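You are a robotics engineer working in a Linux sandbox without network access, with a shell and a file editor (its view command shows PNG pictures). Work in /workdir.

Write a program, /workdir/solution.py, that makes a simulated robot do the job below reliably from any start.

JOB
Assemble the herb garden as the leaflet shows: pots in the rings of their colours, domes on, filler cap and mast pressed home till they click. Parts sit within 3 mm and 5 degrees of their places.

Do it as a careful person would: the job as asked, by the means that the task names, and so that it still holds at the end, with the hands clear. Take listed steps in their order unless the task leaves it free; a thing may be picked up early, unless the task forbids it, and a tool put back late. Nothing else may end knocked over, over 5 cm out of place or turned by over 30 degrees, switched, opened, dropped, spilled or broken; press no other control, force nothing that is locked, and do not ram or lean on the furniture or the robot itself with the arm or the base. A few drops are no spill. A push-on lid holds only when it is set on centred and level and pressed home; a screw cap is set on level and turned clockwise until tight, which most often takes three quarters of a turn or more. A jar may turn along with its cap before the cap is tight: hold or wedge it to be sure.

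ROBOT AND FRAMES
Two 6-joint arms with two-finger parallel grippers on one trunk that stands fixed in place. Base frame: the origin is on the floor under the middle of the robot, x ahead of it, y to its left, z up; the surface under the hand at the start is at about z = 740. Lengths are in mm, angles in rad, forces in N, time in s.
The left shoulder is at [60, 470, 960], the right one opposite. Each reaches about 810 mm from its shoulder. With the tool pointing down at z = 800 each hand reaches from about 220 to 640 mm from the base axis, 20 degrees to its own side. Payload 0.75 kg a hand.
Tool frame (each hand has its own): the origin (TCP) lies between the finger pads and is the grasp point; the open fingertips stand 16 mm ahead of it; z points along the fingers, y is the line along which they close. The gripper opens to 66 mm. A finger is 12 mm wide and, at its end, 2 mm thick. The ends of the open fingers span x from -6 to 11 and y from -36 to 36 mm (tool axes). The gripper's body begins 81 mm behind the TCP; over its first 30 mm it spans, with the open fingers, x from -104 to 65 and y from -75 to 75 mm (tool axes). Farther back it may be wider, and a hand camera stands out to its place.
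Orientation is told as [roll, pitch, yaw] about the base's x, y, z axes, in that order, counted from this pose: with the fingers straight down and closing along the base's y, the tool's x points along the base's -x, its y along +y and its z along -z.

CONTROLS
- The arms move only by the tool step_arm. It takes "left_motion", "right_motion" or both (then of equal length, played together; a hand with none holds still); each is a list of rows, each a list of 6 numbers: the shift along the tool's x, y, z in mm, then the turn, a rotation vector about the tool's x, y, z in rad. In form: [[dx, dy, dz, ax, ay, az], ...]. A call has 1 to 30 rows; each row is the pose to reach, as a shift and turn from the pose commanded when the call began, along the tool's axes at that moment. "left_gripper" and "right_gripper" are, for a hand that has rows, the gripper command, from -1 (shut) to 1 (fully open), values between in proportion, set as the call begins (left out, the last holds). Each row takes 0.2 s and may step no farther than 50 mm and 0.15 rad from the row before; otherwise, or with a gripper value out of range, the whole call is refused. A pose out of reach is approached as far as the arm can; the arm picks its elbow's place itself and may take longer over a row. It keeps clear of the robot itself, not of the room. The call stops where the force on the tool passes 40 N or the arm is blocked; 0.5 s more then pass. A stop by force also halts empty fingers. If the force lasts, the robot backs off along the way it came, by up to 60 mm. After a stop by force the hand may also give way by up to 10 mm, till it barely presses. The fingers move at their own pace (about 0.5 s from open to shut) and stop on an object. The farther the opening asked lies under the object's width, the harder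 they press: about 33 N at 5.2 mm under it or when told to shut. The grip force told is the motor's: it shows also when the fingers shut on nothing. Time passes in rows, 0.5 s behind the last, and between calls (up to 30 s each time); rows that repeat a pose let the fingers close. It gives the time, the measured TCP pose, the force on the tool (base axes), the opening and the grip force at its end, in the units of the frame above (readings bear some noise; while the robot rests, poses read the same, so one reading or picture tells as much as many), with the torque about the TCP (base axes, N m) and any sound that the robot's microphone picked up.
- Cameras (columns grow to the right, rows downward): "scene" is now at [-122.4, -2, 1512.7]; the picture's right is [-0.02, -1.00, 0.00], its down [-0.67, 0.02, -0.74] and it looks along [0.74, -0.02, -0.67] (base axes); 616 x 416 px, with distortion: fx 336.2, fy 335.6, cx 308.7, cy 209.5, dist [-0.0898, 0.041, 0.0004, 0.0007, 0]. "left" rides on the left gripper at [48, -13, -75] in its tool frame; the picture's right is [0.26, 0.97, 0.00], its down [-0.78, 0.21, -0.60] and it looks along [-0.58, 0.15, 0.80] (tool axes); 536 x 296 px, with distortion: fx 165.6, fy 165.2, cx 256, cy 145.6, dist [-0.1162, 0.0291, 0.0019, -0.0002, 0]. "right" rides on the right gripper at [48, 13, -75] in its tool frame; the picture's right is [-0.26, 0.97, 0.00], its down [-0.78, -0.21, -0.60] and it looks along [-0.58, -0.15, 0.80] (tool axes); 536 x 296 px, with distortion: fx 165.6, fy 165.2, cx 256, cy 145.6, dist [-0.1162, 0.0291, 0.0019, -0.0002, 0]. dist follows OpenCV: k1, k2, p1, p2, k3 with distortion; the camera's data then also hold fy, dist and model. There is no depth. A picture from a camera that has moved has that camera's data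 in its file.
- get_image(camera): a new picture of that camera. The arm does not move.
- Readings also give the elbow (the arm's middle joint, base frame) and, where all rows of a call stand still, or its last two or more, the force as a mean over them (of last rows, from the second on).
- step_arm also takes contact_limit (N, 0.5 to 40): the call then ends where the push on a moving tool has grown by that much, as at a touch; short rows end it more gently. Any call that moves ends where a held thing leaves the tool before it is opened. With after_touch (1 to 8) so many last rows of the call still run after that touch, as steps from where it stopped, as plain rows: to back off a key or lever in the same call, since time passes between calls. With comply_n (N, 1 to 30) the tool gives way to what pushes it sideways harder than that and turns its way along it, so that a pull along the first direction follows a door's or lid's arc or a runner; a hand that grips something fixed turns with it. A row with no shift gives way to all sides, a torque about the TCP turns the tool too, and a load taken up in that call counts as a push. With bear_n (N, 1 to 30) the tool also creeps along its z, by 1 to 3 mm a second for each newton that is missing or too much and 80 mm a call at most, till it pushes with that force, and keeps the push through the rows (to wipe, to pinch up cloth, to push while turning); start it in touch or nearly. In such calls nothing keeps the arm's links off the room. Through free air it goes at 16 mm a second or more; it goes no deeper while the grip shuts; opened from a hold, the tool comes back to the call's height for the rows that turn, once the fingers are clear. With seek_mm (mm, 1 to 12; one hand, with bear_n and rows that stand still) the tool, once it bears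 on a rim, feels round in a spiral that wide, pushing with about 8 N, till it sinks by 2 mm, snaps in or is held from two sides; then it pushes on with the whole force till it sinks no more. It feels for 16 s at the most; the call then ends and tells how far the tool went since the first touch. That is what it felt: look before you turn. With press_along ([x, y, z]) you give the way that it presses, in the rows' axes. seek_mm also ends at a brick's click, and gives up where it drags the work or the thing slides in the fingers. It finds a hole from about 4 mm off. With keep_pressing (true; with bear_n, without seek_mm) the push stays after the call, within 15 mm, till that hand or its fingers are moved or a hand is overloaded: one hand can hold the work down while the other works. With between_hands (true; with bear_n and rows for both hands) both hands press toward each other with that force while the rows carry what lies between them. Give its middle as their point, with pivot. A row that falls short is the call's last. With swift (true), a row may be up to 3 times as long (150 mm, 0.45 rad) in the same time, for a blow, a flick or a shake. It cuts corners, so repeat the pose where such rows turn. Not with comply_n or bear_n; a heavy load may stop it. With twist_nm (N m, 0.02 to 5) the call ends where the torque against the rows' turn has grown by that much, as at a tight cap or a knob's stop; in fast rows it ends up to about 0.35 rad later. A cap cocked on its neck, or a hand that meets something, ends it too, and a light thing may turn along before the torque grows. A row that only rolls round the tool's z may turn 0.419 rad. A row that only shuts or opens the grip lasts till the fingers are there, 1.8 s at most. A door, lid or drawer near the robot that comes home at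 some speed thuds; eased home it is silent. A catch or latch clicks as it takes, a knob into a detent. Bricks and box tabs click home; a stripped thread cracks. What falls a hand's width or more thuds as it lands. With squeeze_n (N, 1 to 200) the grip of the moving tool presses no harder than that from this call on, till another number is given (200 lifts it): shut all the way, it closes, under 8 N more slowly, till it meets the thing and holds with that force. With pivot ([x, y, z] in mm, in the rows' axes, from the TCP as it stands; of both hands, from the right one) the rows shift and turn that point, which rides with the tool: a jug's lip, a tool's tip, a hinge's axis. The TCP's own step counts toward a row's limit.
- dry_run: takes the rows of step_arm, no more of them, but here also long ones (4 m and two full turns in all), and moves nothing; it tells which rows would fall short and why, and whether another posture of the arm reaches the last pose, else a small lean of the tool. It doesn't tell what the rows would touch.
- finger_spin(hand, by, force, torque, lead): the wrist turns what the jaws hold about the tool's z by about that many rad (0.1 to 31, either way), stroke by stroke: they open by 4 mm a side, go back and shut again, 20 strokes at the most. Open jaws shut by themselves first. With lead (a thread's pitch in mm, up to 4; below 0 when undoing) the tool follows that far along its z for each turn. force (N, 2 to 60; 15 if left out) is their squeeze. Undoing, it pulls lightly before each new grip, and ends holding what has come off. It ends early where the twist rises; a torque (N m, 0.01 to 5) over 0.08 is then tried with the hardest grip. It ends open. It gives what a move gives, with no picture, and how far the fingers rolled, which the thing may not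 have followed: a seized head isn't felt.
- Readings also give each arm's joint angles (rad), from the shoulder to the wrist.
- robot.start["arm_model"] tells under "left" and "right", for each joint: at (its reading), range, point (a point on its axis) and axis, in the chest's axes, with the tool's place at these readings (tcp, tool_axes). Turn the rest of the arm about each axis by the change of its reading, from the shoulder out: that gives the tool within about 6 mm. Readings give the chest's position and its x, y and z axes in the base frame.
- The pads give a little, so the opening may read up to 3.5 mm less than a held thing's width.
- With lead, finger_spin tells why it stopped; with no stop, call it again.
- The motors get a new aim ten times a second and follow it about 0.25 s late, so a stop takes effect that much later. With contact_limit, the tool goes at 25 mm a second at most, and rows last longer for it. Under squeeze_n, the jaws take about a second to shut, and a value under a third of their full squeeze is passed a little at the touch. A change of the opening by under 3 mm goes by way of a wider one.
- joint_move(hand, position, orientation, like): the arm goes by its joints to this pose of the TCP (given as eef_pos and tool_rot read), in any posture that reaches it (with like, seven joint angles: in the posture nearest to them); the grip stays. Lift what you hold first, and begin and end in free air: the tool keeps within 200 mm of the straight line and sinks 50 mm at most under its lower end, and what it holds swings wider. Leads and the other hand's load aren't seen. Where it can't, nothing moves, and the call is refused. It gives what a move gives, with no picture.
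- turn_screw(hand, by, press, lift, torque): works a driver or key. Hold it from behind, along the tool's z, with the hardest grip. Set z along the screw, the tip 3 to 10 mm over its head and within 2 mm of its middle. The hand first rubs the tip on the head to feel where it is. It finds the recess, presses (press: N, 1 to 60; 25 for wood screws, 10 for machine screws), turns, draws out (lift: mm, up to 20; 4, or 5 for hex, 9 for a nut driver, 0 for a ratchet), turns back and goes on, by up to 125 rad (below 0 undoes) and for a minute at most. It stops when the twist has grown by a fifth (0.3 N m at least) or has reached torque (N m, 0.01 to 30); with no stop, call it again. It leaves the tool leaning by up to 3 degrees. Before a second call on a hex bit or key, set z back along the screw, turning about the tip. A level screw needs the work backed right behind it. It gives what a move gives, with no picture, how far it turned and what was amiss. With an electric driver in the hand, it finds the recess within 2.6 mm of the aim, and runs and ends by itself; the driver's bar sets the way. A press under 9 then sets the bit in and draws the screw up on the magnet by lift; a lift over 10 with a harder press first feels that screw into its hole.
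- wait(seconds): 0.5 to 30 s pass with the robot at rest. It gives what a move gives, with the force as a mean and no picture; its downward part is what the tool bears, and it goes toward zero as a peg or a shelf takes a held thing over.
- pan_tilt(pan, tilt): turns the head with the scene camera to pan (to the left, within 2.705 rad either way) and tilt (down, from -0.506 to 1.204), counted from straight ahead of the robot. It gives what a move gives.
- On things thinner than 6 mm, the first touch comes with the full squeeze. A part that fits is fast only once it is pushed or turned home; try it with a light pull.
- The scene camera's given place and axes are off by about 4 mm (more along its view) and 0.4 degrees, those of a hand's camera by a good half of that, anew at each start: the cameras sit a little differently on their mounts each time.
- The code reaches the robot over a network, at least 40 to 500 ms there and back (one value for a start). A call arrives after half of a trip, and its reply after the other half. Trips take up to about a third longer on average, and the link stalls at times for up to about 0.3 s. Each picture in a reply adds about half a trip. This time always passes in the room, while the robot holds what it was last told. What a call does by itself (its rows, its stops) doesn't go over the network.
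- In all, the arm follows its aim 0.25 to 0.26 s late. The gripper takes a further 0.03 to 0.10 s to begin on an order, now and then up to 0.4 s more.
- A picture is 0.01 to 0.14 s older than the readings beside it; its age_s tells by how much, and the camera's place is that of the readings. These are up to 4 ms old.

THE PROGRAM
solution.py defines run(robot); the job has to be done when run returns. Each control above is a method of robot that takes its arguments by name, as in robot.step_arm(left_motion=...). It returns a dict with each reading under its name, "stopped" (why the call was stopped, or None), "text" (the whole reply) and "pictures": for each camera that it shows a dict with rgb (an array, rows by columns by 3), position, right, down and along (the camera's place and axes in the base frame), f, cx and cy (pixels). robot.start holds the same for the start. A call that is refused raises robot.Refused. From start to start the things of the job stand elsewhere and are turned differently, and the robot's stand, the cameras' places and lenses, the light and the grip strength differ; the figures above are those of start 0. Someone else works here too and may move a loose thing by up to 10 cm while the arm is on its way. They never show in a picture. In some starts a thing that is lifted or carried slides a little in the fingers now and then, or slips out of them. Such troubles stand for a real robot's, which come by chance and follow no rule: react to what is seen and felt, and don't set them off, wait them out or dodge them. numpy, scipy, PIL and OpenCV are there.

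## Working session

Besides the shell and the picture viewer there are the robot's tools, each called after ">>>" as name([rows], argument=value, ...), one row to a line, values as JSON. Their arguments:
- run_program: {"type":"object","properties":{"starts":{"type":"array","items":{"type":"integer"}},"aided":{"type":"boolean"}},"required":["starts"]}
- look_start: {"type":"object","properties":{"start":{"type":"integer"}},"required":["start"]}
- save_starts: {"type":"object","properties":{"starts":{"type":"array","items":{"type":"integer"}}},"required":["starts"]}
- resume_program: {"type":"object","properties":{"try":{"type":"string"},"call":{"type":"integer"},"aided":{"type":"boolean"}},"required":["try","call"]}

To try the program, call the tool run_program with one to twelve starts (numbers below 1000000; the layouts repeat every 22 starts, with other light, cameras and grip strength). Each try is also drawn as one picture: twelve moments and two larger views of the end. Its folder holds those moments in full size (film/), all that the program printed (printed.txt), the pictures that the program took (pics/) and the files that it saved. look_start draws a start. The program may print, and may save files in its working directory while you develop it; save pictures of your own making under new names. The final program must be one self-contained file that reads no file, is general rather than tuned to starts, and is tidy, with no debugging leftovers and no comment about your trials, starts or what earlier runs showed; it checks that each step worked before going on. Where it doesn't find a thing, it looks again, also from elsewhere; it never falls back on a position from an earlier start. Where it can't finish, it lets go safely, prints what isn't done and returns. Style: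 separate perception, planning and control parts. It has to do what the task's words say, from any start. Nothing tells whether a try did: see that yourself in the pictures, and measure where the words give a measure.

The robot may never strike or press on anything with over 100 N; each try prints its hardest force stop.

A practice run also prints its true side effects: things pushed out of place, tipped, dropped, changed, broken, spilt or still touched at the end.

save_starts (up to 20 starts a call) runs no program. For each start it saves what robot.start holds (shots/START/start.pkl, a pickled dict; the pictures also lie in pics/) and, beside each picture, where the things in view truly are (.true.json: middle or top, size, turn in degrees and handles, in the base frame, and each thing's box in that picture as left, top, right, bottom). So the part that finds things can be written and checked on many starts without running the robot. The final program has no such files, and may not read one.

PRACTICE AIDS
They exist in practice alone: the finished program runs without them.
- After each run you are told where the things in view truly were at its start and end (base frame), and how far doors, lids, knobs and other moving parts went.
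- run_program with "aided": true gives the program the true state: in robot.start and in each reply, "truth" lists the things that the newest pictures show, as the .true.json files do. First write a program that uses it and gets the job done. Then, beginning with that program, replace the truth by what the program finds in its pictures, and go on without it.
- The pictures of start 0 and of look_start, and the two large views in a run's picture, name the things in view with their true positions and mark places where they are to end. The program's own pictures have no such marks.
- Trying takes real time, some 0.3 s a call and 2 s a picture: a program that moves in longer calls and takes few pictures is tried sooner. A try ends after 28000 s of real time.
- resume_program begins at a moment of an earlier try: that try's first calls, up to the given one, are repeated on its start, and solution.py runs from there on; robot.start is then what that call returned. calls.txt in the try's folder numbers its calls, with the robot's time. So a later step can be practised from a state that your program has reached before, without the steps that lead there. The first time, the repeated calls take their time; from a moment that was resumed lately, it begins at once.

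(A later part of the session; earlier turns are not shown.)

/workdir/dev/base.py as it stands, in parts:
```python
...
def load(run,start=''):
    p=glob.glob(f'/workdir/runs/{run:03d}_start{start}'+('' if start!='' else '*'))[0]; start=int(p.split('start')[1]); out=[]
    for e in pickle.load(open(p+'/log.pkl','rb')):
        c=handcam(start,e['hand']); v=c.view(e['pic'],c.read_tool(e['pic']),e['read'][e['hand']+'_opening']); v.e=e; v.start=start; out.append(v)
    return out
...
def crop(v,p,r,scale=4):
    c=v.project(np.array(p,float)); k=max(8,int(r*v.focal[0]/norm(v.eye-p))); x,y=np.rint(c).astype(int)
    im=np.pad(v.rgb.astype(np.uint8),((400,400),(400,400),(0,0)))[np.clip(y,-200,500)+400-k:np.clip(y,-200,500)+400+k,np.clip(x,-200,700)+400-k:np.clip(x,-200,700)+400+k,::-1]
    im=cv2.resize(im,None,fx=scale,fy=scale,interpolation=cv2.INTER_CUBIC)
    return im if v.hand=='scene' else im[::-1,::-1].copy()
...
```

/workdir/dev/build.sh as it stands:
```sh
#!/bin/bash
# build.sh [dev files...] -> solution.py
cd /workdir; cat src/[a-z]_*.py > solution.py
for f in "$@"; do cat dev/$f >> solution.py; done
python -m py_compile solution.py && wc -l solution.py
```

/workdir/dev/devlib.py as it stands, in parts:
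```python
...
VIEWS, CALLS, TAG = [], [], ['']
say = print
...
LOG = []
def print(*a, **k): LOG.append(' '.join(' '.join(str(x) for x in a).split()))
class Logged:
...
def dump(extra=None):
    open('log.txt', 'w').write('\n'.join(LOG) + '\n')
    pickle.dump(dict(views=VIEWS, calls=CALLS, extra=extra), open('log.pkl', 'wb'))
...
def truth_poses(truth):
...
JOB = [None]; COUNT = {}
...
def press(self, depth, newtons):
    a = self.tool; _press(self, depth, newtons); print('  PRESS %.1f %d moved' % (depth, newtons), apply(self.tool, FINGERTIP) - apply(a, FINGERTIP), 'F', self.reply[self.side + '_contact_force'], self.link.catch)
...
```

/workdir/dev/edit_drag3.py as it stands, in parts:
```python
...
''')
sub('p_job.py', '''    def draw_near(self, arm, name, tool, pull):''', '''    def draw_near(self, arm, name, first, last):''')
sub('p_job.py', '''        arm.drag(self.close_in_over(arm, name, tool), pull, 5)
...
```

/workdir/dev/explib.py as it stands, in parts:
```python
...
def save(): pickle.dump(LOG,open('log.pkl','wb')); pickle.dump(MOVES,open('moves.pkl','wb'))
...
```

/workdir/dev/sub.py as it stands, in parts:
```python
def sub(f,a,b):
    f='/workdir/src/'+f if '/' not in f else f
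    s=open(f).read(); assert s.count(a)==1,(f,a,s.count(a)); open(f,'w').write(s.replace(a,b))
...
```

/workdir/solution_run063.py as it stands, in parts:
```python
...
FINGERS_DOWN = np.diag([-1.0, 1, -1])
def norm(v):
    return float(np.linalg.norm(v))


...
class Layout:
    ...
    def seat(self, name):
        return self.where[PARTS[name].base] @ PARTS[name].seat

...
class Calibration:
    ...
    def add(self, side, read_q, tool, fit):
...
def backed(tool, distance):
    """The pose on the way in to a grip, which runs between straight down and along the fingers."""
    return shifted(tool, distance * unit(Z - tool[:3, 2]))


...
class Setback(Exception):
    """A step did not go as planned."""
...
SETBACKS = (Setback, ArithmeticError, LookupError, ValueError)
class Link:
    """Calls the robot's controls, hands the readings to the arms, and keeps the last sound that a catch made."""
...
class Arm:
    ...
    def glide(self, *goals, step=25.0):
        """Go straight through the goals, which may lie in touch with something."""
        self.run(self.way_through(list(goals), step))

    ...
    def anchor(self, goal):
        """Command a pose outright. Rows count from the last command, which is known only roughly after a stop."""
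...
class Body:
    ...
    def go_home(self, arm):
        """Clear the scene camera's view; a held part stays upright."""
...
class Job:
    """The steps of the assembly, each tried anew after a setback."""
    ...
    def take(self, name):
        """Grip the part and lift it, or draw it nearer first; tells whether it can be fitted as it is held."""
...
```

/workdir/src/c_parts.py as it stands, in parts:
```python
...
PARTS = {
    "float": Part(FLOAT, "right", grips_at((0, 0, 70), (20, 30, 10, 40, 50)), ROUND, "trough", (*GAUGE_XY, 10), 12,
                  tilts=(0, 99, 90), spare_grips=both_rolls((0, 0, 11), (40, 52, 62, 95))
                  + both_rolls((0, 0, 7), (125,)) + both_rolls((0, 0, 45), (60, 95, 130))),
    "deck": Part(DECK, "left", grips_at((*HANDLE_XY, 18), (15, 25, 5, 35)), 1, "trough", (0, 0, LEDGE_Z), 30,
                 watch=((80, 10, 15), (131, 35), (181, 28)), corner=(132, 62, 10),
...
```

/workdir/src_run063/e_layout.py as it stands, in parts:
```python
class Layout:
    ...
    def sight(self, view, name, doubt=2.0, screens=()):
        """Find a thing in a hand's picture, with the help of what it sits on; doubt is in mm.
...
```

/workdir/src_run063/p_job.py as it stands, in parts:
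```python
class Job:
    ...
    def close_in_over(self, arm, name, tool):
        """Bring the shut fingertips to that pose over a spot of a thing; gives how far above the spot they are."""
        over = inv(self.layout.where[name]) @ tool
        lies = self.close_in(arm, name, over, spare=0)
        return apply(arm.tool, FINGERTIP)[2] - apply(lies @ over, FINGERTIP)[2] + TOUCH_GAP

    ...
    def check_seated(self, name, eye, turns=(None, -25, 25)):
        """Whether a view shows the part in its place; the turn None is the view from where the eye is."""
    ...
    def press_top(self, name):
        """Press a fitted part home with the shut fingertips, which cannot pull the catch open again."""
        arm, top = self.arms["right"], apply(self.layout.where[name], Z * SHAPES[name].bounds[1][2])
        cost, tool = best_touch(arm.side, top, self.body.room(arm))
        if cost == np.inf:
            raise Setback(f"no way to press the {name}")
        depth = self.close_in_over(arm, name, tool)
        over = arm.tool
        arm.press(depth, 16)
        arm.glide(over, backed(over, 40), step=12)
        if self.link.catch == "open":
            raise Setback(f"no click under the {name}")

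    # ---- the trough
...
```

```bash
cd /workdir; cat src/m_body.py | head -150; sed -n 1,80p src/e_layout.py; cat src/z_run.py
```

```text
class Body:
    """Both arms and the head, with what they know of the table."""

    HEAD_POSES = ((0.0, 0.8), (-0.2, 0.7), (0.2, 0.9))
    LOOKOUTS = ((600, 330, 0), (420, 300, -25), (520, 60, 0), (270, 230, 0))
    CALIBRATION_POSES = ((0, 25, 0), (-25, 35, -35), (25, 35, 35), (10, 15, -40), (-10, 15, 40))

    def __init__(self, robot):
        self.link = Link(robot)
        self.arms = {side: Arm(self.link, side) for side in SHOULDER}
        self.layout = Layout()
        self.head, self.head_mount = None, np.eye(4)

    def other(self, arm):
        return self.arms["left" if arm.side == "right" else "right"]

    def hands(self, *without):
        """The hands and their loads as posed shapes."""
        arms = [arm for arm in self.arms.values() if arm not in without]
        return ([(hand_shape(arm.opening), arm.tool) for arm in arms]
                + [(SHAPES[arm.cargo], arm.tool @ arm.held) for arm in arms if arm.cargo])

    def room(self, arm, *without):
        other = self.other(arm)
        return Room(self.layout.things(*without) + self.hands(arm), arm_balls(other.side, other.q, other.opening))

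    def travel(self, arm, goal, opening=None):
        cargo = apply(arm.held, SHAPES[arm.cargo].hull_points()) if arm.cargo else None
        path = goal is not None and route(arm.side, arm.q, goal, self.room(arm), max(arm.opening, opening or 0), cargo)
        if not path:
            raise Setback(f"no clear way for the {arm.side} arm")
        arm.run(path, opening=opening)
        arm.learn(path[-1])

    def face(self, arm, target, distance, turn, lean):
        """Bring an empty hand's camera to a view of the target; turn and lean are in degrees."""
        self.travel(arm, best_viewpoint(arm.side, target, distance, turn * DEG, lean * DEG, self.room(arm)), 66)

    def go_home(self, arm):
        """Clear the scene camera's view; a held part stays upright."""
        if arm.cargo:
            turn = rot(-Z * bearing(arm.side, arm.tool[:3, 3]))
            self.travel(arm, pose(arm.home[:3, 3] + (90, 0, -40), turn @ arm.tool[:3, :3]))
        elif norm((arm.tool - arm.home)[:3, 3]) > 40:
            self.travel(arm, arm.home, opening=66)
        if arm.adrift:
            arm.anchor(arm.command)

    def scene(self, head=HEAD_POSES[0]):
        if head != self.head:
            self.link("pan_tilt", pan=head[0], tilt=head[1])
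            self.head = head
        picture = self.link("get_image", camera="scene")["pictures"]["scene"]
        return View(picture, View.camera_of(picture) @ self.head_mount)

    # ---- finding the things

    def other_views(self, by_hand):
        """Pictures of the table from more and more places, each with the hands that it may show."""
        for head in self.HEAD_POSES[1:2 if by_hand else 3]:
            yield self.scene(head), self.hands()
        for side, sign in (("right", -1), ("left", 1)) if by_hand else ():
            arm = self.arms[side]
            for x, y, turn in self.LOOKOUTS if arm.cargo is None else ():
                with suppress(Setback):
                    self.face(arm, np.array([x, sign * y, TABLE_Z]), 330, sign * turn, 20)
                    yield arm.look(), self.hands(arm)
            self.go_home(arm)

    def survey(self, suspects=(), by_hand=True):
        """Check that the things on the table are where they were; look for the others and for the suspects."""
        layout, view = self.layout, self.scene()
        held = [arm.cargo for arm in self.arms.values()]
        on_table = [name for name in layout.where if layout.on_table(name) and name != "leaflet"]
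        sought = [name for name in on_table if name in suspects or seems_moved(layout, view, self.hands(), name)]
        sought += [name for name in SHAPES if name not in [*layout.where, *held]]
        for name in set(sought) - {"trough"}:
            layout.where.pop(name, None)
        lost, views = sought, itertools.chain([(view, self.hands())], self.other_views(by_hand))
        while lost and (seen := next(views, None)):
            missing = search(layout, *seen, lost)
            missing = [name for name in missing if not (by_hand and self.follow_hunches(name, *seen))]
            lost = [name for name in lost if name in missing or name in layout.handled and not self.inspect(name)]
        for arm in self.arms.values():
            if arm.cargo is None:
                self.go_home(arm)
        if "trough" in lost and ("trough" not in on_table or seems_moved(layout, self.scene(), self.hands(), "trough")):
            raise Setback("the trough is not found")

    def close_views(self, name):
        """Pictures of a thing from near by, each with the hand that it may show."""
        arm = self.arms[hand_for(name)]
        for turn, lean in ((0, 25), (-35, 10), (35, 10)) if arm.cargo is None else ():
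            with suppress(Setback):
                self.face(arm, SHAPES[name].middle(self.layout.where[name]), 220, turn, lean)
                yield arm.look(), self.hands(arm)

    def inspect(self, name):
        """Take a close look at how a part lies that may have fallen; tells whether it is seen."""
        return any(not search(self.layout, *seen, [name]) for seen in self.close_views(name))

    def confirm(self, name, guess):
        """Note a thing's pose if a close look bears the guess out; tells whether it does."""
        self.layout.put(name, guess)
        for view, hands in self.close_views(name):
            fit = self.layout.sight(view, name, 8, hands)
            if fit is None:
                break
            if fit.count > 40:
                self.layout.correct(name, fit.T)
                return True
        del self.layout.where[name]
        return False

    def follow_hunches(self, name, view, hands):
        """Look for a loose thing that stands as it was laid out wherever the view hints at it."""
        if name in (*self.layout.handled, "trough", "leaflet"):
            return False
        guesses = [T for T in hunches(self.layout, view, hands, name) if is_worth_a_look(name, T, self.layout)]
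        return any(self.confirm(name, guess) for guess in guesses[:3])

    def calibrate(self):
        """Find the joints' offsets and the head camera's error from views of the trough."""
        first = self.layout.where["trough"]
        calibration, middle = Calibration(first), apply(first, (0, 0, 50))
        for arm in self.arms.values():
            for least, (turn, lean, spin) in itertools.product((0.62, 0.5), self.CALIBRATION_POSES):
                if least < 0.6 and calibration.is_settled(arm.side):
                    break
                arm.offsets = calibration.offsets(arm.side)
                heading = bearing(arm.side, middle) + turn * DEG
                with suppress(Setback):
                    self.travel(arm, viewpoint(arm.side, middle, 240, heading, lean * DEG, spin * DEG))
                    view = arm.look()
                    fit = self.layout.fit(view, "trough", calibration.expected(arm.side, arm.read_q))
                    if fit.support > least:
                        calibration.add(arm.side, arm.read_q, view.tool, fit)
            self.go_home(arm)
        for side, arm in self.arms.items():
            arm.offsets = calibration.offsets(side)
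        view = self.scene()
        again = self.layout.fit(view, "trough", Fit(first, slack_of(3, 0.1, 0.1, 1)))
        if again.support < 0.42 or norm((again.T - first)[:3, 3]) > 4:
            raise Setback("the trough has been moved")
        if not all(map(calibration.is_settled, self.arms)):
            raise Setback("the hands' cameras do not make out the trough")
        correction = calibration.trough() @ inv(levelled(again.T, TABLE_Z))
        self.head_mount = self.head_mount @ inv(view.camera) @ correction @ view.camera


class Layout:
    """Where each thing is believed to be, which parts have been handled, and which are fitted."""

    TOOL_SLACK = slack_of(2.0, 2.0, 0.7, 0.7)
    PLAY = slack_of(0.7, 0.3, 0.3, 0.3)

    def __init__(self):
        self.where = {}
        self.handled = set()
        self.fitted = []

    def things(self, *without):
        return [(SHAPES[name], T) for name, T in self.where.items() if name not in without]

    def seat(self, name):
        return self.where[PARTS[name].base] @ PARTS[name].seat

    def on_table(self, name):
        return name in self.where and SHAPES[name].lowest(self.where[name]) < TABLE_Z + 9

    def put(self, name, T):
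        """Note a thing's pose; the fitted parts move with the trough."""
        if name == "trough":
            for rider in self.fitted:
                self.where[rider] = T @ inv(self.where[name]) @ self.where[rider]
        self.where[name] = T

    def correct(self, name, T):
        """Take over a sighting's place and heading; the thing rests as it did."""
        self.put(name, slid(self.where[name], T))

    def expected(self, view, name, doubt):
        return Fit(view.tool, self.TOOL_SLACK).carrying(inv(view.tool) @ self.where[name],
                                                        slack_of(doubt, 0.1, 0.1, doubt / 3))

    def fit(self, view, name, prior, screens=()):
        view.screens = self.things(name) + list(screens)
        return locate([view], SHAPES[name], prior)

    def sight(self, view, name, doubt=2.0, screens=()):
        """Find a thing in a hand's picture, with the help of what it sits on; doubt is in mm.

        Gives None where the picture should show the thing plainly and does not.
        """
        base = self.sight(view, PARTS[name].base, doubt, screens) if name in self.fitted else None
        prior = base.carrying(PARTS[name].seat, self.PLAY) if base else self.expected(view, name, doubt)
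        fit = self.fit(view, name, prior, screens)
        if fit.support > (0.33 if base or doubt < 2 or tilt_of(fit.T) > 45 * DEG else 0.45) and fit.count > 20:
            return fit
        is_hidden = len(Outline(view, SHAPES[name], prior.T)) < 70
        return prior if is_hidden and (base or name not in self.fitted) else None

    def track(self, view, name, anchor, slack, loose, screens=(), sags=(0,)):
        """Find a part within the slack of an anchor pose, or within the loose slack if it has tipped, slid or sagged.

        The anchor has a slack of its own and takes its share of what the picture shows.
        Gives the part's pose with its slack against the anchor, and the anchor's pose; or None.
        """
        fit = self.fit(view, name, anchor.loosened(slack), screens)
        if fit.support < 0.8:
            reach = anchor.loosened(loose).slack
            wide = [self.fit(view, name, Fit(lifted(anchor.T, -sag), reach), screens) for sag in sags]
            best = max(wide, key=Fit.weight)
            if best.support > fit.support + 0.1 and best.weight() > 1.35 * fit.weight():
                fit, slack = self.fit(view, name, Fit(best.T, reach), screens), loose
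        if fit.support < 0.35 or fit.count < 15:
            return None
        own = slack @ slack.T
        total = own + anchor.slack @ anchor.slack.T
        share, moved = own @ inv(total), twist_between(anchor.T, fit.T)
        remaining = own - share @ (total - fit.slack @ fit.slack.T) @ share.T
        return Fit(fit.T, np.linalg.cholesky(remaining), fit.support), nudged(anchor.T, moved - share @ moved)


def slip_slack(tool, held):
    """How a held part may shift between the flat pads: along them, and about the line they close on."""
    spread = np.kron(np.eye(2), tool[:3, :3]) @ np.diag([4, 0.3, 4, 0.4 * DEG, 7 * DEG, 0.4 * DEG])
    return Fit(tool @ pose(PINCH), spread).carrying(pose(-PINCH) @ held, slack_of(1.5, 1.5, 1.0, 1.0)).slack


def run(robot):
    Job(robot).assemble()
```

```bash
cd /workdir/dev; cat > e_catch.py <<'EOF'


def run(robot):
    robot = Logged(robot)
    def tell(what, o): say(what, o.get('heard'), o.get('stopped'), o['right_eef_pos'], o['right_contact_force'])
    try:
        s = robot.start; tell('start', s)
        R = Rotation.from_euler('xyz', s['right_tool_rot']).as_matrix() @ FINGERS_DOWN
        def go(dz, n=4): return robot.step_arm(right_motion=[list(R.T @ (Z * dz * min(1, (k + 1) / n))) + [0, 0, 0] for k in range(n + 2)])
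        total = 0
        for k in range(14):
            o = go(-5); total += 5; tell('deeper %d' % total, o)
            if o['stopped'] or o['right_contact_force'][2] > 28: break
        tell('up', go(total + 60, 12))
        start = dict(robot.wait(seconds=0.5)); start['pictures'] = {c: robot.get_image(camera=c)['pictures'][c] for c in ('left', 'right', 'scene')}
        robot.start = start
        job = Job(robot); JOB[0] = job
        W = truth_poses(robot.last_image['truth']); say(sorted(W))
        job.layout.where['trough'] = W['trough']
        for n in PARTS:
            job.layout.where[n] = job.layout.seat(n); job.layout.fitted.append(n)
        job.arms['left'].anchor(job.arms['left'].home)
        job.body.go_home(job.arms['right'])
        for n in ('lamp', 'mast'):
            job.layout.fitted.remove(n); k = len(LOG)
            try: job.take(n)
            except SETBACKS as e: say('setback', e)
            say(n, [l[:160] for l in LOG[k:]])
            if n == 'lamp': job.body.go_home(job.arms['left'])
    except Exception: say(traceback.format_exc()[-600:])
    dump()
EOF
echo "RESUME = None" > cfg.py; ./build.sh devlib.py cfg.py e_catch.py
```

```text
2618 solution.py
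```

>>> resume_program(try="064_start578", call=599, aided=true)

```text
start 578: the program ran to its end; ended at 972 s after 40 calls; force stops 0; side effects: hg mast is still touched; hg lamp is still touched; picture: runs/065_start578/film.png
truly, at the start (base frame, mm): herb trough middle [506.0, -43.0, 776.0], turned -97.0 degrees; float gauge middle [521.0, -230.0, 781.0], turned -79.0 degrees; pot deck middle [405.0, 277.0, 755.0], turned -57.0 degrees; basil pot middle [402.0, -430.0, 777.0], turned -68.0 degrees; seedling dome middle [510.0, -444.0, 761.0], turned -105.0 degrees; thyme pot middle [591.0, -267.0, 777.0], turned -84.0 degrees; seedling dome middle [614.0, -347.0, 761.0], turned -104.0 degrees; sage pot middle [483.0, -300.0, 777.0], turned -86.0 degrees; seedling dome middle [697.0, -449.0, 761.0], turned -68.0 degrees; grow lamp middle [612.0, 315.0, 755.0], turned -96.0 degrees; filler cap middle [536.0, -365.0, 748.0], turned -86.0 degrees; lamp mast middle [686.0, -256.0, 863.0], turned -83.0 degrees; mast holder middle [686.0, -256.0, 760.0], turned -83.0 degrees
truly, at the end (base frame, mm): herb trough middle [379.0, -22.0, 776.0], turned -102.0 degrees; float gauge middle [369.0, -125.0, 791.0], turned -46.0 degrees; pot deck middle [361.0, -17.0, 817.0], turned -102.0 degrees; basil pot middle [392.0, 71.0, 799.0], turned 22.0 degrees; seedling dome middle [392.0, 70.0, 834.0], turned -87.0 degrees; thyme pot middle [379.0, 6.0, 799.0], turned -26.0 degrees; seedling dome middle [366.0, -58.0, 834.0], turned -64.0 degrees; sage pot middle [366.0, -59.0, 799.0], turned -53.0 degrees; seedling dome middle [379.0, 5.0, 834.0], turned -5.0 degrees; grow lamp middle [482.0, 473.0, 988.0], turned -46.0 degrees; filler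 cap middle [312.0, -113.0, 817.0], turned -19.0 degrees; lamp mast middle [447.0, -36.0, 921.0], turned -10.0 degrees; mast holder middle [686.0, -257.0, 760.0], turned -84.0 degrees; leaflet middle [861.0, 47.0, 873.0], turned -88.0 degrees
start None None [443.5, -37.4, 1012.8] [-1.1, -0.3, 8.6]
deeper 5 None None [443.9, -37.1, 1012.7] [0.4, 0.1, 14.3]
deeper 10 None None [444.6, -36.5, 1012.7] [-1.3, -1.9, 16.6]
deeper 15 None None [444.9, -36.5, 1012.6] [-1.9, -2.1, 19.5]
deeper 20 None None [444.9, -36.7, 1012.6] [-2.4, -1.8, 21.4]
deeper 25 None None [445.4, -36.1, 1012.4] [-2.4, -4.8, 22.3]
deeper 30 None None [445.8, -35.8, 1012.3] [-2.6, -4.3, 27.3]
deeper 35 None None [446.3, -35.5, 1012.2] [-2.7, -4.7, 29.2]
up None None [441.8, -39.0, 1056.1] [-4.3, -3.5, -2.4]
['cap', 'deck', 'float', 'green dome', 'green pot', 'holder', 'lamp', 'mast', 'purple dome', 'purple pot', 'trough', 'yellow dome', 'yellow pot']
lamp ['v4 close_in lamp [-0.11 0.32 -1.64 -0.03 0.29 0.04] lean 34 lamp 0.89/189 | lamp 0.74/139 | lamp 0.64/121 | lamp 0.66/120', 'v5 holds lamp opening 41.6 tilt 2.1 slip [ 0.09 -0.26 1.31] 2.2 lamp 0.62/101 | lamp 0.81/118 | lamp 0.66/103 | lamp 0.81/118']
mast ['v10 close_in mast [-0.26 0.08 1. 0.06 0.17 -0.01] lean 40 mast 0.83/113 | mast 0.74/94 | mast 0.78/100 | mast 0.66/91 | mast 0.63/89', "[39 step_arm] ['heard: pop']", 'v11 holds mast opening 15.2 tilt 3.1 slip [-2.46 0.72 -5.31] 3.0 mast 0.91/101']
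```

```bash
cd /workdir/dev; ./build.sh; cmp ../solution.py ../solution_run063.py && echo restored; cat > /tmp/h.py <<'EOF'
import pickle,glob,collections,os
C=collections.Counter()
fs=sorted(glob.glob('/workdir/runs/*/log.pkl'),key=os.path.getmtime)[-25:]
for f in fs:
    try: L=pickle.load(open(f,'rb'))
    except Exception as e: continue
    for c in L['calls']:
        o=c['out']; t=o.get('text','')
        if o.get('heard') or 'heard' in t: C[(c['name'],repr(o.get('heard')),[l for l in t.split('\n') if 'heard' in l][:1].__repr__())]+=1
        if c['name']=='get_image': ex=o
print(len(fs)); [print(k,v) for k,v in C.items()]
print({k:(v if k!='truth' else '') for k,v in ex.items()})
EOF
timeout 100 python /tmp/h.py; cat meas.py
```

```text
2447 solution.py
restored
25
('step_arm', "'thud'", "['heard: thud']") 43
('step_arm', "'thud, thud'", "['heard: thud, thud']") 2
('step_arm', "'snap'", "['heard: snap']") 13
('step_arm', "'pop'", "['heard: pop']") 1
{'stopped': None, 'text': 'taken', 'taken': '', 'truth': ''}
import sys,numpy as np
# start | trough x y yaw | float | deck | pots g y p | domes g y p | lamp | cap | mast
N=['float','deck','gp','yp','pp','gd','yd','pd','lamp','cap','mast']
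S=np.array([(104,30),(0,0),(-92,14),(-26,14),(40,14),(-92,14),(-26,14),(40,14),(0,48.5),(104,-28),(0,88)],float)
for l in sys.stdin:
    v=np.array(l.split(),float); a=np.radians(v[3]); R=np.array([[np.cos(a),-np.sin(a)],[np.sin(a),np.cos(a)]])
    P=(v[4:].reshape(-1,2)-v[1:3])@R+(0,18.5); d=np.linalg.norm(P-S,axis=1)
    print(int(v[0]),' '.join('%s %.1f'%x for x in zip(N,d)),'| max %.1f'%d.max())
```

```bash
cd /workdir; python - <<'EOF'
from PIL import Image
ss=list(range(568,580))
for g in range(3):
    W=Image.new('RGB',(1600,1080))
    for k,s in enumerate(ss[4*g:4*g+4]):
        im=Image.open(f'runs/064_start{s}/film.png').crop((100,690,560,1000)).resize((800,540),Image.LANCZOS)
        W.paste(im,(800*(k%2),540*(k//2)))
    W.save(f'/tmp/end064_{g}.png')
EOF
```

```text
(no output)
```

View /tmp/end064_0.png

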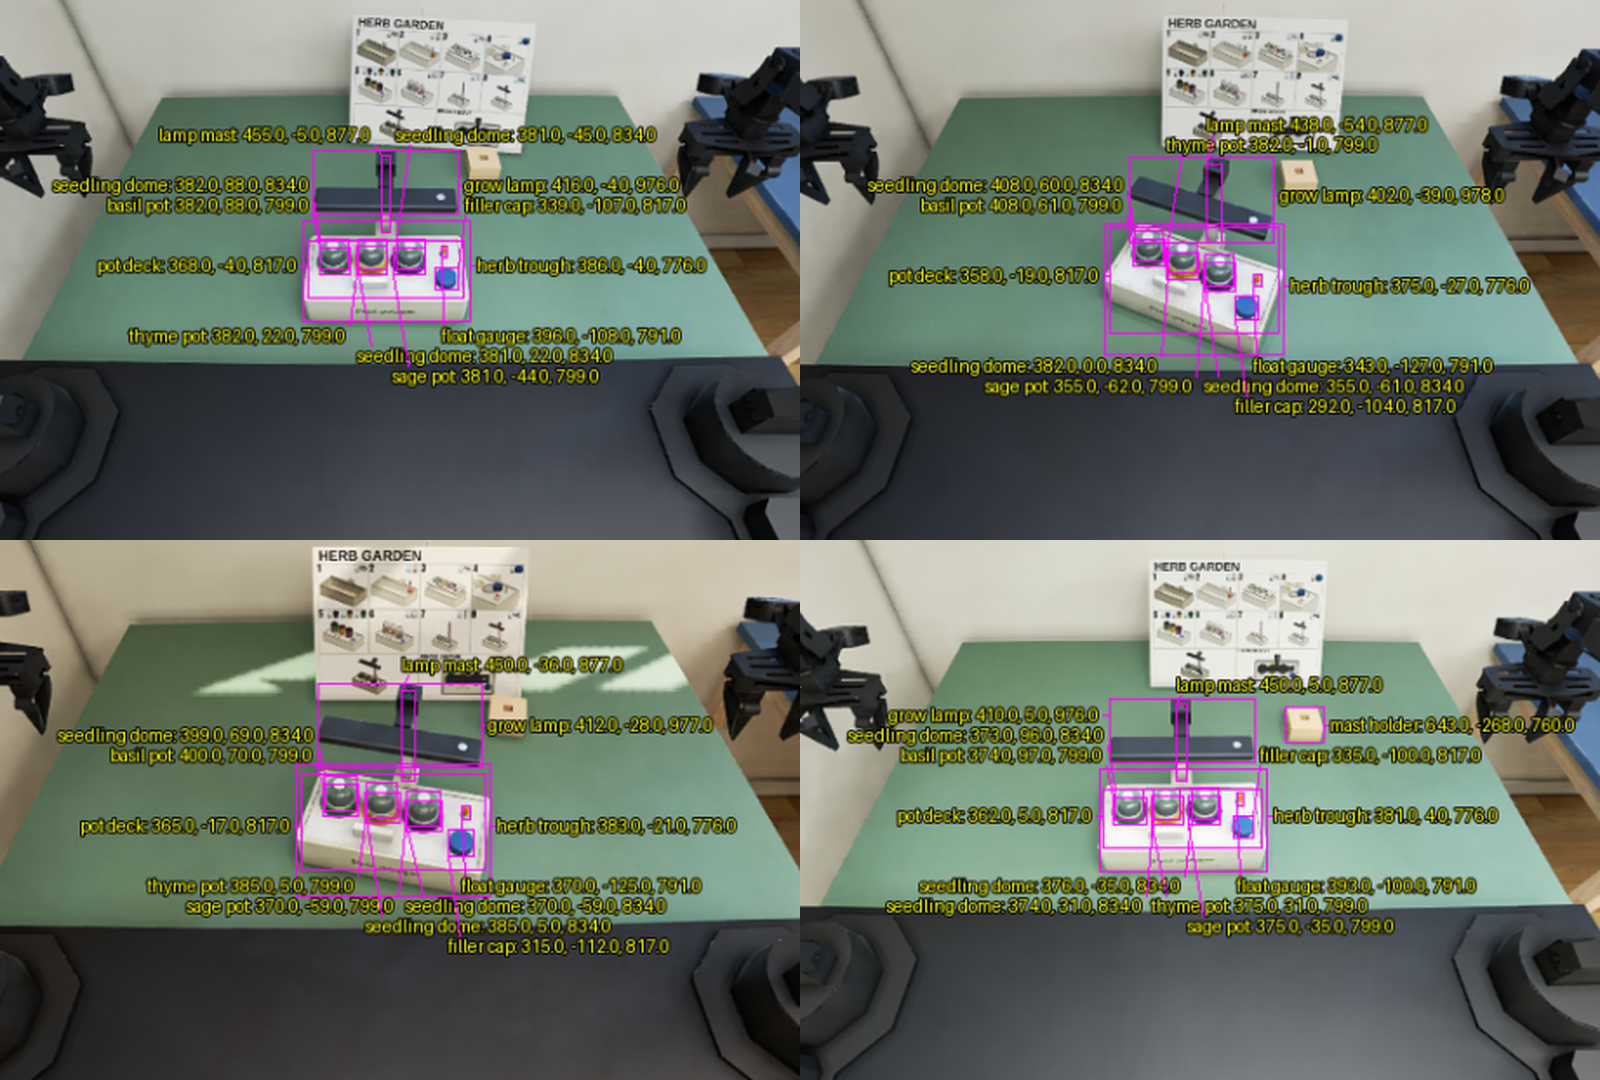

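View /tmp/end064_1.png

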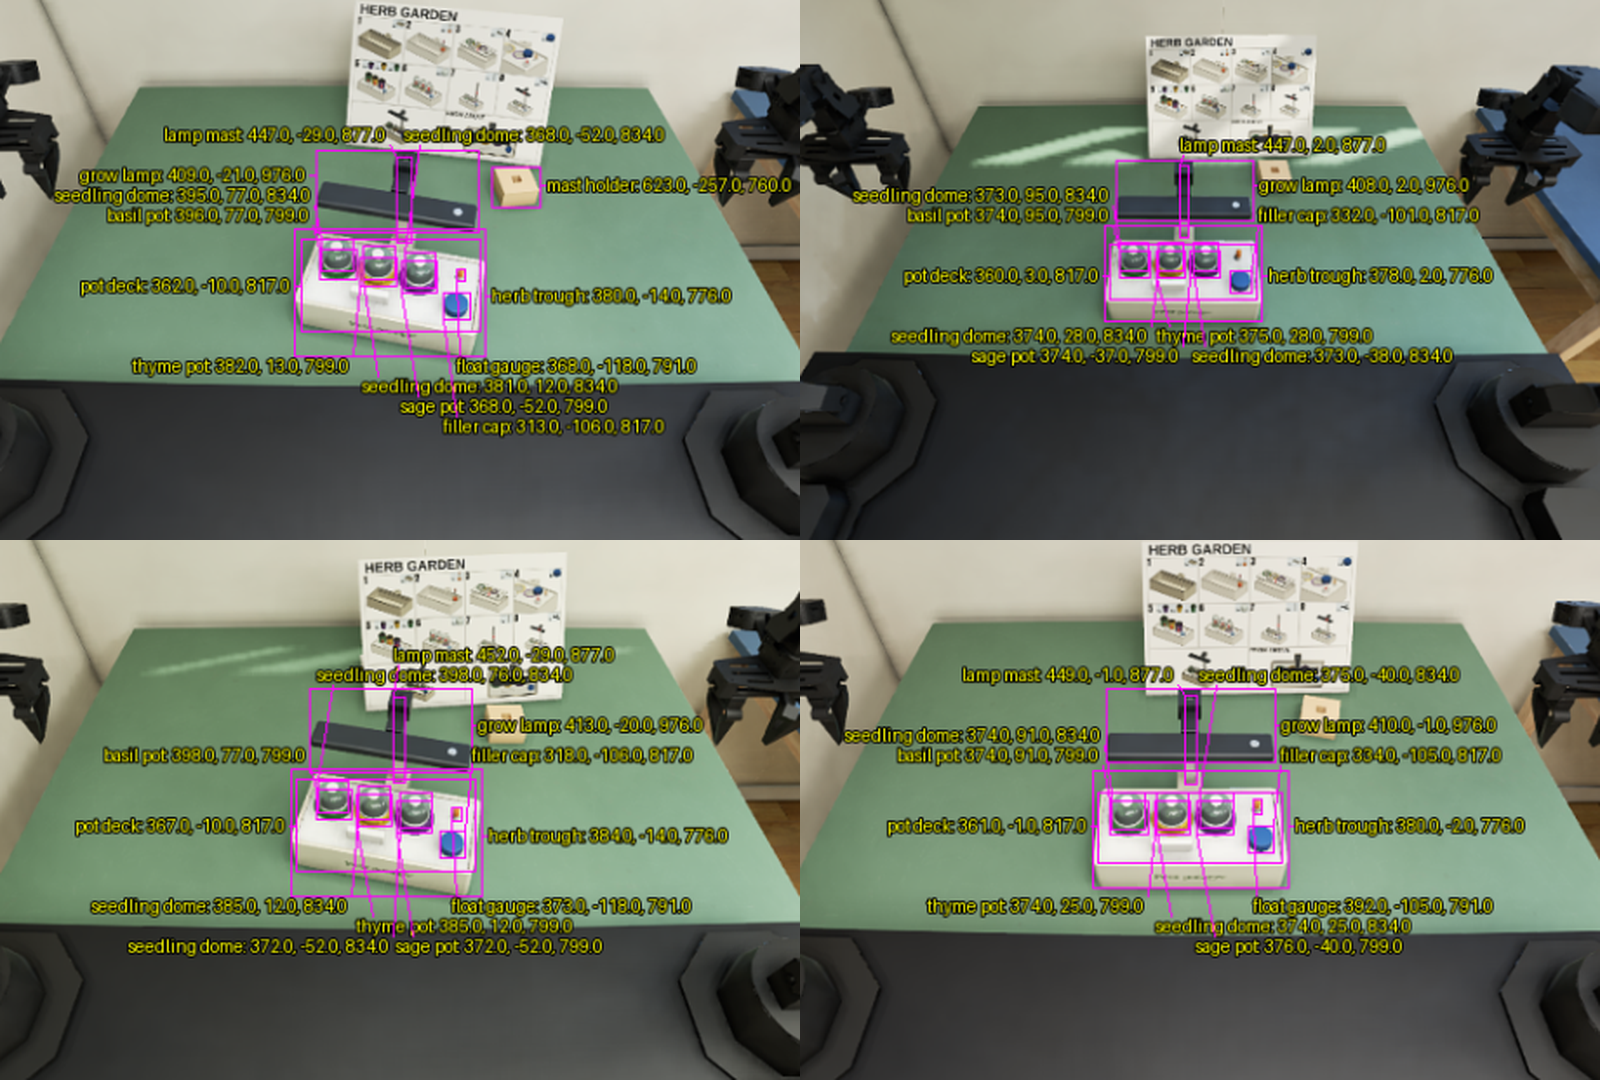

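View /tmp/end064_2.png

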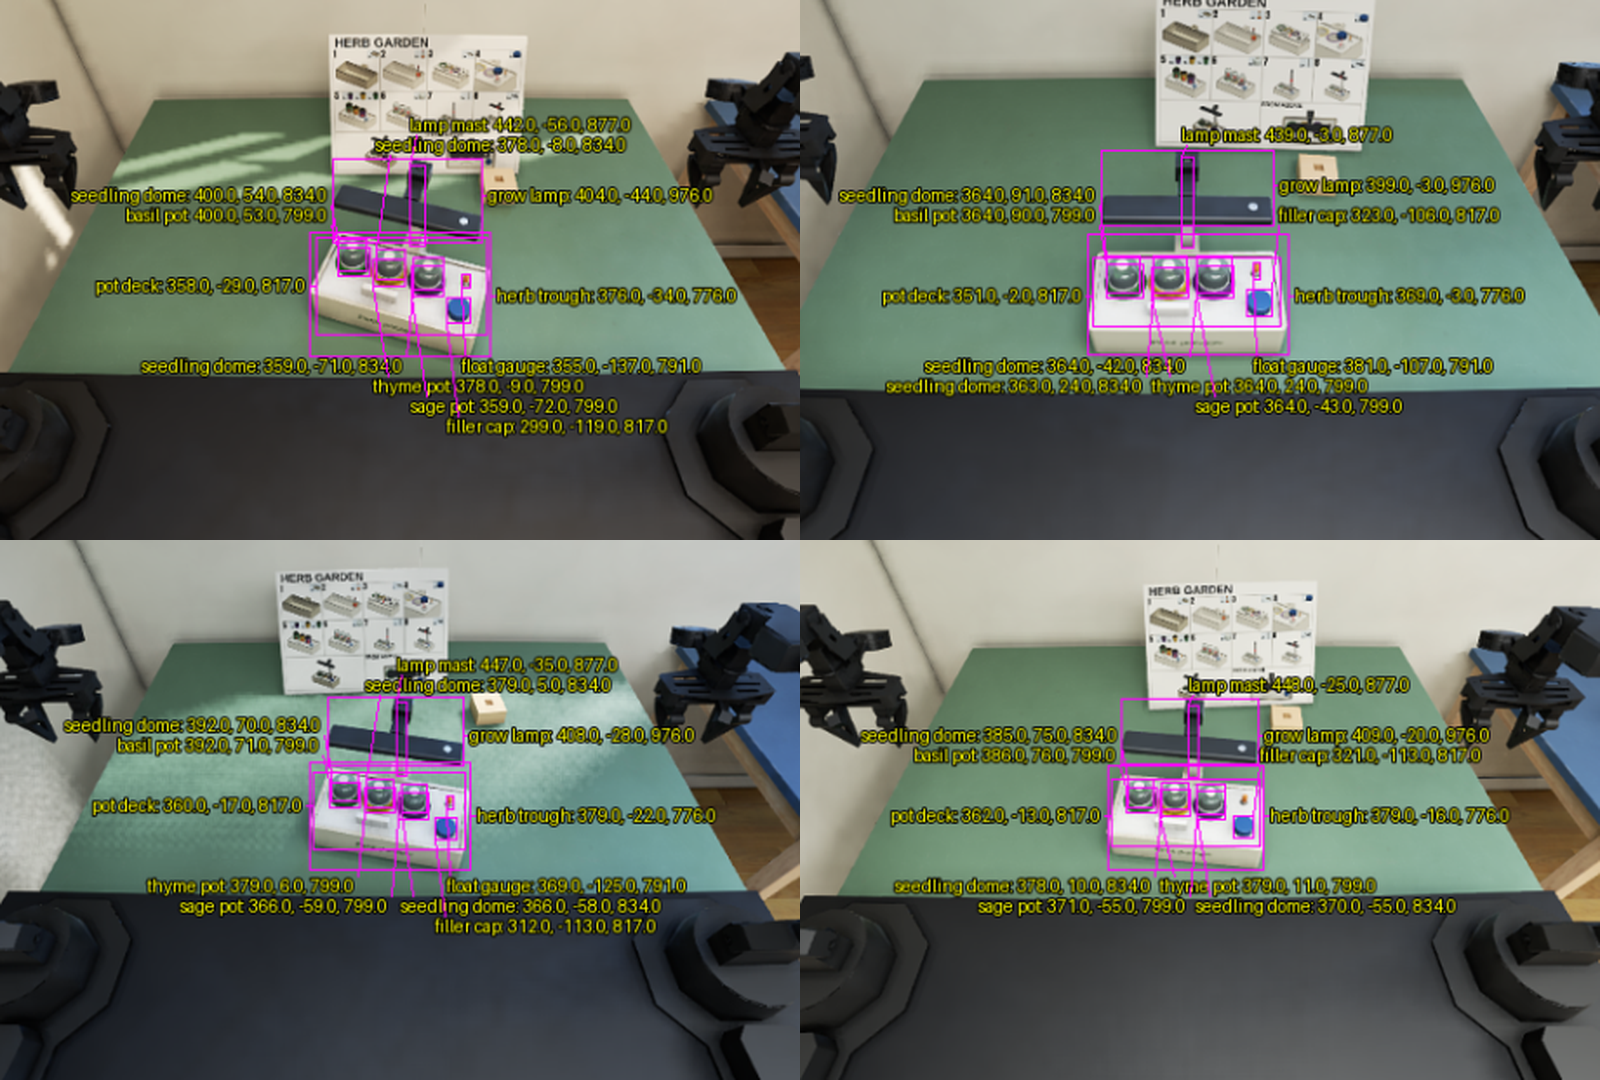

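```bash
cd /workdir/dev; cat > /tmp/m.py <<'EOF'
import numpy as np
N=['float','deck','gp','yp','pp','gd','yd','pd','lamp','cap','mast']
S=np.array([(104,30),(0,0),(-92,14),(-26,14),(40,14),(-92,14),(-26,14),(40,14),(0,48.5),(104,-28),(0,88)],float)
D='''568 386 -4 396 -108 368 -4 382 88 382 22 381 -44 382 88 381 22 381 -45 416 -4 339 -107 455 -5
569 375 -27 343 -127 358 -19 408 61 382 -1 355 -62 408 60 382 0 355 -61 402 -39 292 -104 438 -54
570 383 -21 370 -125 365 -17 400 70 385 5 370 -59 399 69 385 5 370 -59 412 -28 315 -112 450 -36
571 381 4 393 -100 362 5 374 97 375 31 375 -35 373 96 374 31 376 -35 410 5 335 -100 450 5
572 380 -14 368 -118 362 -10 396 77 382 13 368 -52 395 77 381 12 368 -52 409 -21 313 -106 447 -29
573 378 2 nan nan 360 3 374 95 375 28 374 -37 373 95 374 28 373 -38 408 2 332 -101 447 2
574 384 -14 373 -118 367 -10 398 77 385 12 372 -52 398 76 385 12 372 -52 413 -20 318 -106 452 -29
575 380 -2 392 -105 361 -1 374 91 374 25 376 -40 374 91 374 25 375 -40 410 -1 334 -105 449 -1
576 376 -34 355 -137 358 -29 400 53 378 -9 359 -72 400 54 378 -8 359 -71 404 -44 299 -119 442 -56
577 369 -3 381 -107 351 -2 364 90 364 24 364 -43 364 91 363 24 364 -42 399 -3 323 -106 439 -3
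578 379 -22 369 -125 360 -17 392 71 379 6 366 -59 392 70 379 5 366 -58 408 -28 312 -113 447 -35
579 379 -16 nan nan 362 -13 386 76 379 11 371 -55 385 75 378 10 370 -55 409 -20 321 -113 448 -25'''
for l in D.split('\n'):
    v=np.array(l.split(),float)
    def dd(a):
        R=np.array([[np.cos(a),-np.sin(a)],[np.sin(a),np.cos(a)]]); return np.linalg.norm((v[3:].reshape(-1,2)-v[1:3])@R+(0,18.5)-S,axis=1)
    a=min(np.radians(np.arange(-130,-60,.1)),key=lambda a:np.nansum(dd(a)[[0,9,10]]**2)); d=dd(a)
    print(int(v[0]),'%.1f'%np.degrees(a),' '.join('%s %.1f'%x for x in zip(N,d)),'| max %.1f'%np.nanmax(d))
import pickle
L=pickle.load(open('/workdir/runs/065_start578/log.pkl','rb'))
for t in [v for v in L['views'] if v['hand']=='scene'][0]['truth']:
    if 'lamp' in t['name']: print({k:v for k,v in t.items() if k!='box'})
EOF
python /tmp/m.py; grep -h -o "'lamp': 'TRUE[^']*'" ../runs/0[4-6]*/log.txt | tail -30 | tr '\n' ' '; grep -n -i "lamp" ../src/c_parts.py | head -20
```

```text
568 -90.6 float 0.4 deck 0.5 gp 0.5 yp 0.2 pp 0.1 gd 0.5 yd 0.8 pd 1.1 lamp 0.3 cap 0.8 mast 0.6 | max 1.1
569 -113.5 float 1.1 deck 0.6 gp 1.9 yp 0.8 pp 0.1 gd 0.9 yd 1.6 pd 0.9 lamp 0.5 cap 1.1 mast 1.0 | max 1.9
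570 -103.0 float 0.8 deck 0.2 gp 0.8 yp 0.6 pp 0.4 gd 0.7 yd 0.6 pd 0.4 lamp 0.3 cap 0.7 mast 1.0 | max 1.0
571 -89.7 float 0.1 deck 1.2 gp 2.3 yp 1.7 pp 2.0 gd 3.0 yd 2.6 pd 1.2 lamp 1.3 cap 0.2 mast 0.8 | max 3.0
572 -102.4 float 0.9 deck 0.1 gp 0.7 yp 1.0 pp 1.0 gd 0.4 yd 0.4 pd 1.0 lamp 0.6 cap 0.9 mast 0.9 | max 1.0
573 -90.0 float nan deck 1.1 gp 1.1 yp 1.5 pp 1.1 gd 1.1 yd 0.5 pd 0.5 lamp 0.0 cap 1.1 mast 0.5 | max 1.5
574 -102.0 float 0.6 deck 1.1 gp 0.7 yp 0.4 pp 0.7 gd 1.2 yd 0.4 pd 0.7 lamp 0.4 cap 1.1 mast 0.6 | max 1.2
575 -89.7 float 0.9 deck 1.2 gp 1.4 yp 1.7 pp 2.0 gd 1.4 yd 1.7 pd 2.1 lamp 0.8 cap 1.2 mast 0.8 | max 2.1
576 -108.0 float 0.6 deck 0.8 gp 1.9 yp 2.1 pp 1.4 gd 0.9 yd 1.8 pd 0.5 lamp 0.9 cap 0.8 mast 0.5 | max 2.1
577 -89.9 float 0.3 deck 1.1 gp 1.1 yp 1.1 pp 0.6 gd 2.0 yd 1.8 pd 1.2 lamp 0.1 cap 1.1 mast 0.5 | max 2.0
578 -101.9 float 1.2 deck 1.5 gp 2.6 yp 1.9 pp 1.3 gd 1.9 yd 1.1 pd 2.2 lamp 0.4 cap 1.2 mast 1.3 | max 2.6
579 -97.0 float nan deck 1.6 gp 0.3 yp 1.4 pp 1.3 gd 1.1 yd 0.5 pd 0.4 lamp 0.4 cap 1.0 mast 0.5 | max 1.6
{'name': 'grow lamp', 'centre': [408.0, -28.0, 976.0], 'size': [220.0, 111.0, 30.0], 'yaw': -101.0, 'tilt': 2, 'foot_top_z': [959.0, 993.0]}
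{'name': 'lamp mast', 'centre': [447.0, -35.0, 877.0], 'size': [16.0, 16.0, 230.0], 'yaw': -11.0, 'tilt': 0, 'foot_top_z': [762.0, 992.0]}
'lamp': 'TRUE [ 0.5 -0.46 -1. ] tilt 2' 'lamp': 'TRUE [-0.09 -0.59 -1. ] tilt 2' 'lamp': 'TRUE [-1. -1. -1.] tilt 2' 'lamp': 'TRUE [ 0.13 0.36 -1. ] tilt 2' 'lamp': 'TRUE [ 0.36 -0.39 -1. ] tilt 2' 'lamp': 'TRUE [ 0.86 -0.28 -1. ] tilt 2' 'lamp': 'TRUE [ 0.5 -0.46 -1. ] tilt 2' 'lamp': 'TRUE [ 0. 0. -1.] tilt 2' 'lamp': 'TRUE [-0.16 -0.39 -1. ] tilt 2' 'lamp': 'TRUE [ 0.86 -0.28 -1. ] tilt 2' 'lamp': 'TRUE [-0.42 -0.85 -1. ] tilt 2' 'lamp': 'TRUE [-1.35 0.05 -1. ] tilt 2' 'lamp': 'TRUE [-0.16 -0.39 -1. ] tilt 2' 'lamp': 'TRUE [ 0.5 -0.46 -1. ] tilt 2' 'lamp': 'TRUE [-0.09 -0.59 -1. ] tilt 2' 'lamp': 'TRUE [ 0. -1. -1.] tilt 2' 'lamp': 'TRUE [ 0.17 0.59 -1. ] tilt 2' 'lamp': 'TRUE [ 0.36 -0.39 -1. ] tilt 2' 'lamp': 'TRUE [-0.16 -0.39 -1. ] tilt 2' 'lamp': 'TRUE [-0.09 -0.59 -1. ] tilt 2' 'lamp': 'TRUE [ 0.5 -0.46 -1. ] tilt 2' 'lamp': 'TRUE [ 0. 0. -1.] tilt 2' 'lamp': 'TRUE [ 0.48 0.01 -1. ] tilt 2' 'lamp': 'TRUE [-0.4 0.36 -1. ] tilt 2' 'lamp': 'TRUE [ 0.17 0.59 -1. ] tilt 2' 'lamp': 'TRUE [-0.37 0.59 -1. ] tilt 2' 'lamp': 'TRUE [ 0.89 -0.05 -1. ] tilt 2' 'lamp': 'TRUE [-0.9 0.58 -1. ] tilt 2' 'lamp': 'TRUE [-1.48 0.03 -1. ] tilt 2' 'lamp': 'TRUE [-0.9 0.58 -1. ] tilt 2' 173:def lamp_shape():
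174:    """The lamp's origin lies at the mouth of the hole in its collar."""
211:LAMP = lamp_shape()
281:    "lamp": Part(LAMP, "left", grips_at((0, -30.5, 13.5), (45, 40, 49, 35), np.pi / 2)
```

```bash
cd /workdir/dev; grep -n "fitted" ../src/*.py | cut -c1-170; python - <<'EOF'
from sub import sub
sub('p_job.py','''        """Press a fitted part home with the shut fingertips, which cannot pull the catch open again."""
''','''        """Press a fitted part home with the shut fingertips, which cannot pull the catch open again.

        A click can go unheard, so a part that stays silent under the hardest push is judged by sight.
        """
''')
sub('p_job.py','''        depth = self.close_in_over(arm, name, tool)
        over = arm.tool
        arm.press(depth, 16)
        arm.glide(over, backed(over, 40), step=12)
        if self.link.catch == "open":
            raise Setback(f"no click under the {name}")
''','''        for newtons in (16, 20, 25):
            depth = self.close_in_over(arm, name, tool)
            over = arm.tool
            arm.press(depth, newtons)
            arm.glide(over, backed(over, 40), step=12)
            if self.link.catch == "shut":
                return self.layout.fitted.add(name)
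        self.layout.fitted.discard(name)
        if not self.check_seated(name, arm, (-25, 25)):
            raise Setback(f"the {name} does not go home")
        print(f"No click was heard under the {name}, but it has been pushed hard and is seen in its seat.")
''')
EOF
cd ..; sed -i 's/fitted\.append(/fitted.add(/' src/p_job.py; sed -i 's/self.fitted = \[\]/self.fitted = set()/' src/e_layout.py; diff -r src src_run063 | grep -v pycache
cd dev; cat > e_deaf.py <<'EOF'


_call = Link.__call__
def _deaf(self, control, **k):
    r = _call(self, control, **k)
    if TAG[0] in ('pressing cap', 'mast', 'pressing mast', 'pressing lamp'): self.catch = 'open'
    return r
Link.__call__ = _deaf
EOF
echo "RESUME = None" > cfg.py; ./build.sh devlib.py cfg.py e_deaf.py
```

```text
../src/e_layout.py:4:    """Where each thing is believed to be, which parts have been handled, and which are fitted."""
../src/e_layout.py:12:        self.fitted = []
../src/e_layout.py:24:        """Note a thing's pose; the fitted parts move with the trough."""
../src/e_layout.py:26:            for rider in self.fitted:
../src/e_layout.py:47:        base = self.sight(view, PARTS[name].base, doubt, screens) if name in self.fitted else None
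../src/e_layout.py:53:        return prior if is_hidden and (base or name not in self.fitted) else None
../src/e_survey.py:145:    overview = Overview(view, screens + layout.things(*names, *(layout.fitted if "trough" in names else [])))
../src/e_survey.py:155:        for thing in [name] + (layout.fitted if name == "trough" else []):
../src/i_choices.py:132:    """Plans how a part that cannot be fitted as it lies is set down anew, several times over if need be.
../src/p_job.py:58:        """Grip the part and lift it, or draw it nearer first; tells whether it can be fitted as it is held."""
../src/p_job.py:127:        """Leave the held part where it is; one that has clicked home is fitted."""
../src/p_job.py:132:            self.layout.fitted.append(name)
../src/p_job.py:151:                self.layout.fitted.append(name)
../src/p_job.py:170:        if name not in self.layout.fitted and not self.check_seated(name, fitting.eye):
../src/p_job.py:174:        """Press a fitted part home with the shut fingertips, which cannot pull the catch open again."""
../src/p_job.py:201:        goal = best_trough_place(start, self.layout.things("trough", *self.layout.fitted))
../src/p_job.py:242:        """Put a held part down if it cannot be fitted as it is held, or anyway."""
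../src/p_job.py:270:                if title in self.layout.fitted:
diff -r src/e_layout.py src_run063/e_layout.py
12c12
<         self.fitted = set()
---
>         self.fitted = []
diff -r src/p_job.py src_run063/p_job.py
132c132
<             self.layout.fitted.add(name)
---
>             self.layout.fitted.append(name)
151c151
<                 self.layout.fitted.add(name)
---
>                 self.layout.fitted.append(name)
174,177c174
<         """Press a fitted part home with the shut fingertips, which cannot pull the catch open again.
< 
<         A click can go unheard, so a part that stays silent under the hardest push is judged by sight.
<         """
---
>         """Press a fitted part home with the shut fingertips, which cannot pull the catch open again."""
182,192c179,184
<         for newtons in (16, 20, 25):
<             depth = self.close_in_over(arm, name, tool)
<             over = arm.tool
<             arm.press(depth, newtons)
<             arm.glide(over, backed(over, 40), step=12)
<             if self.link.catch == "shut":
<                 return self.layout.fitted.add(name)
<         self.layout.fitted.discard(name)
<         if not self.check_seated(name, arm, (-25, 25)):
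<             raise Setback(f"the {name} does not go home")
<         print(f"No click was heard under the {name}, but it has been pushed hard and is seen in its seat.")
---
>         depth = self.close_in_over(arm, name, tool)
>         over = arm.tool
>         arm.press(depth, 16)
>         arm.glide(over, backed(over, 40), step=12)
>         if self.link.catch == "open":
>             raise Setback(f"no click under the {name}")
2603 solution.py
```

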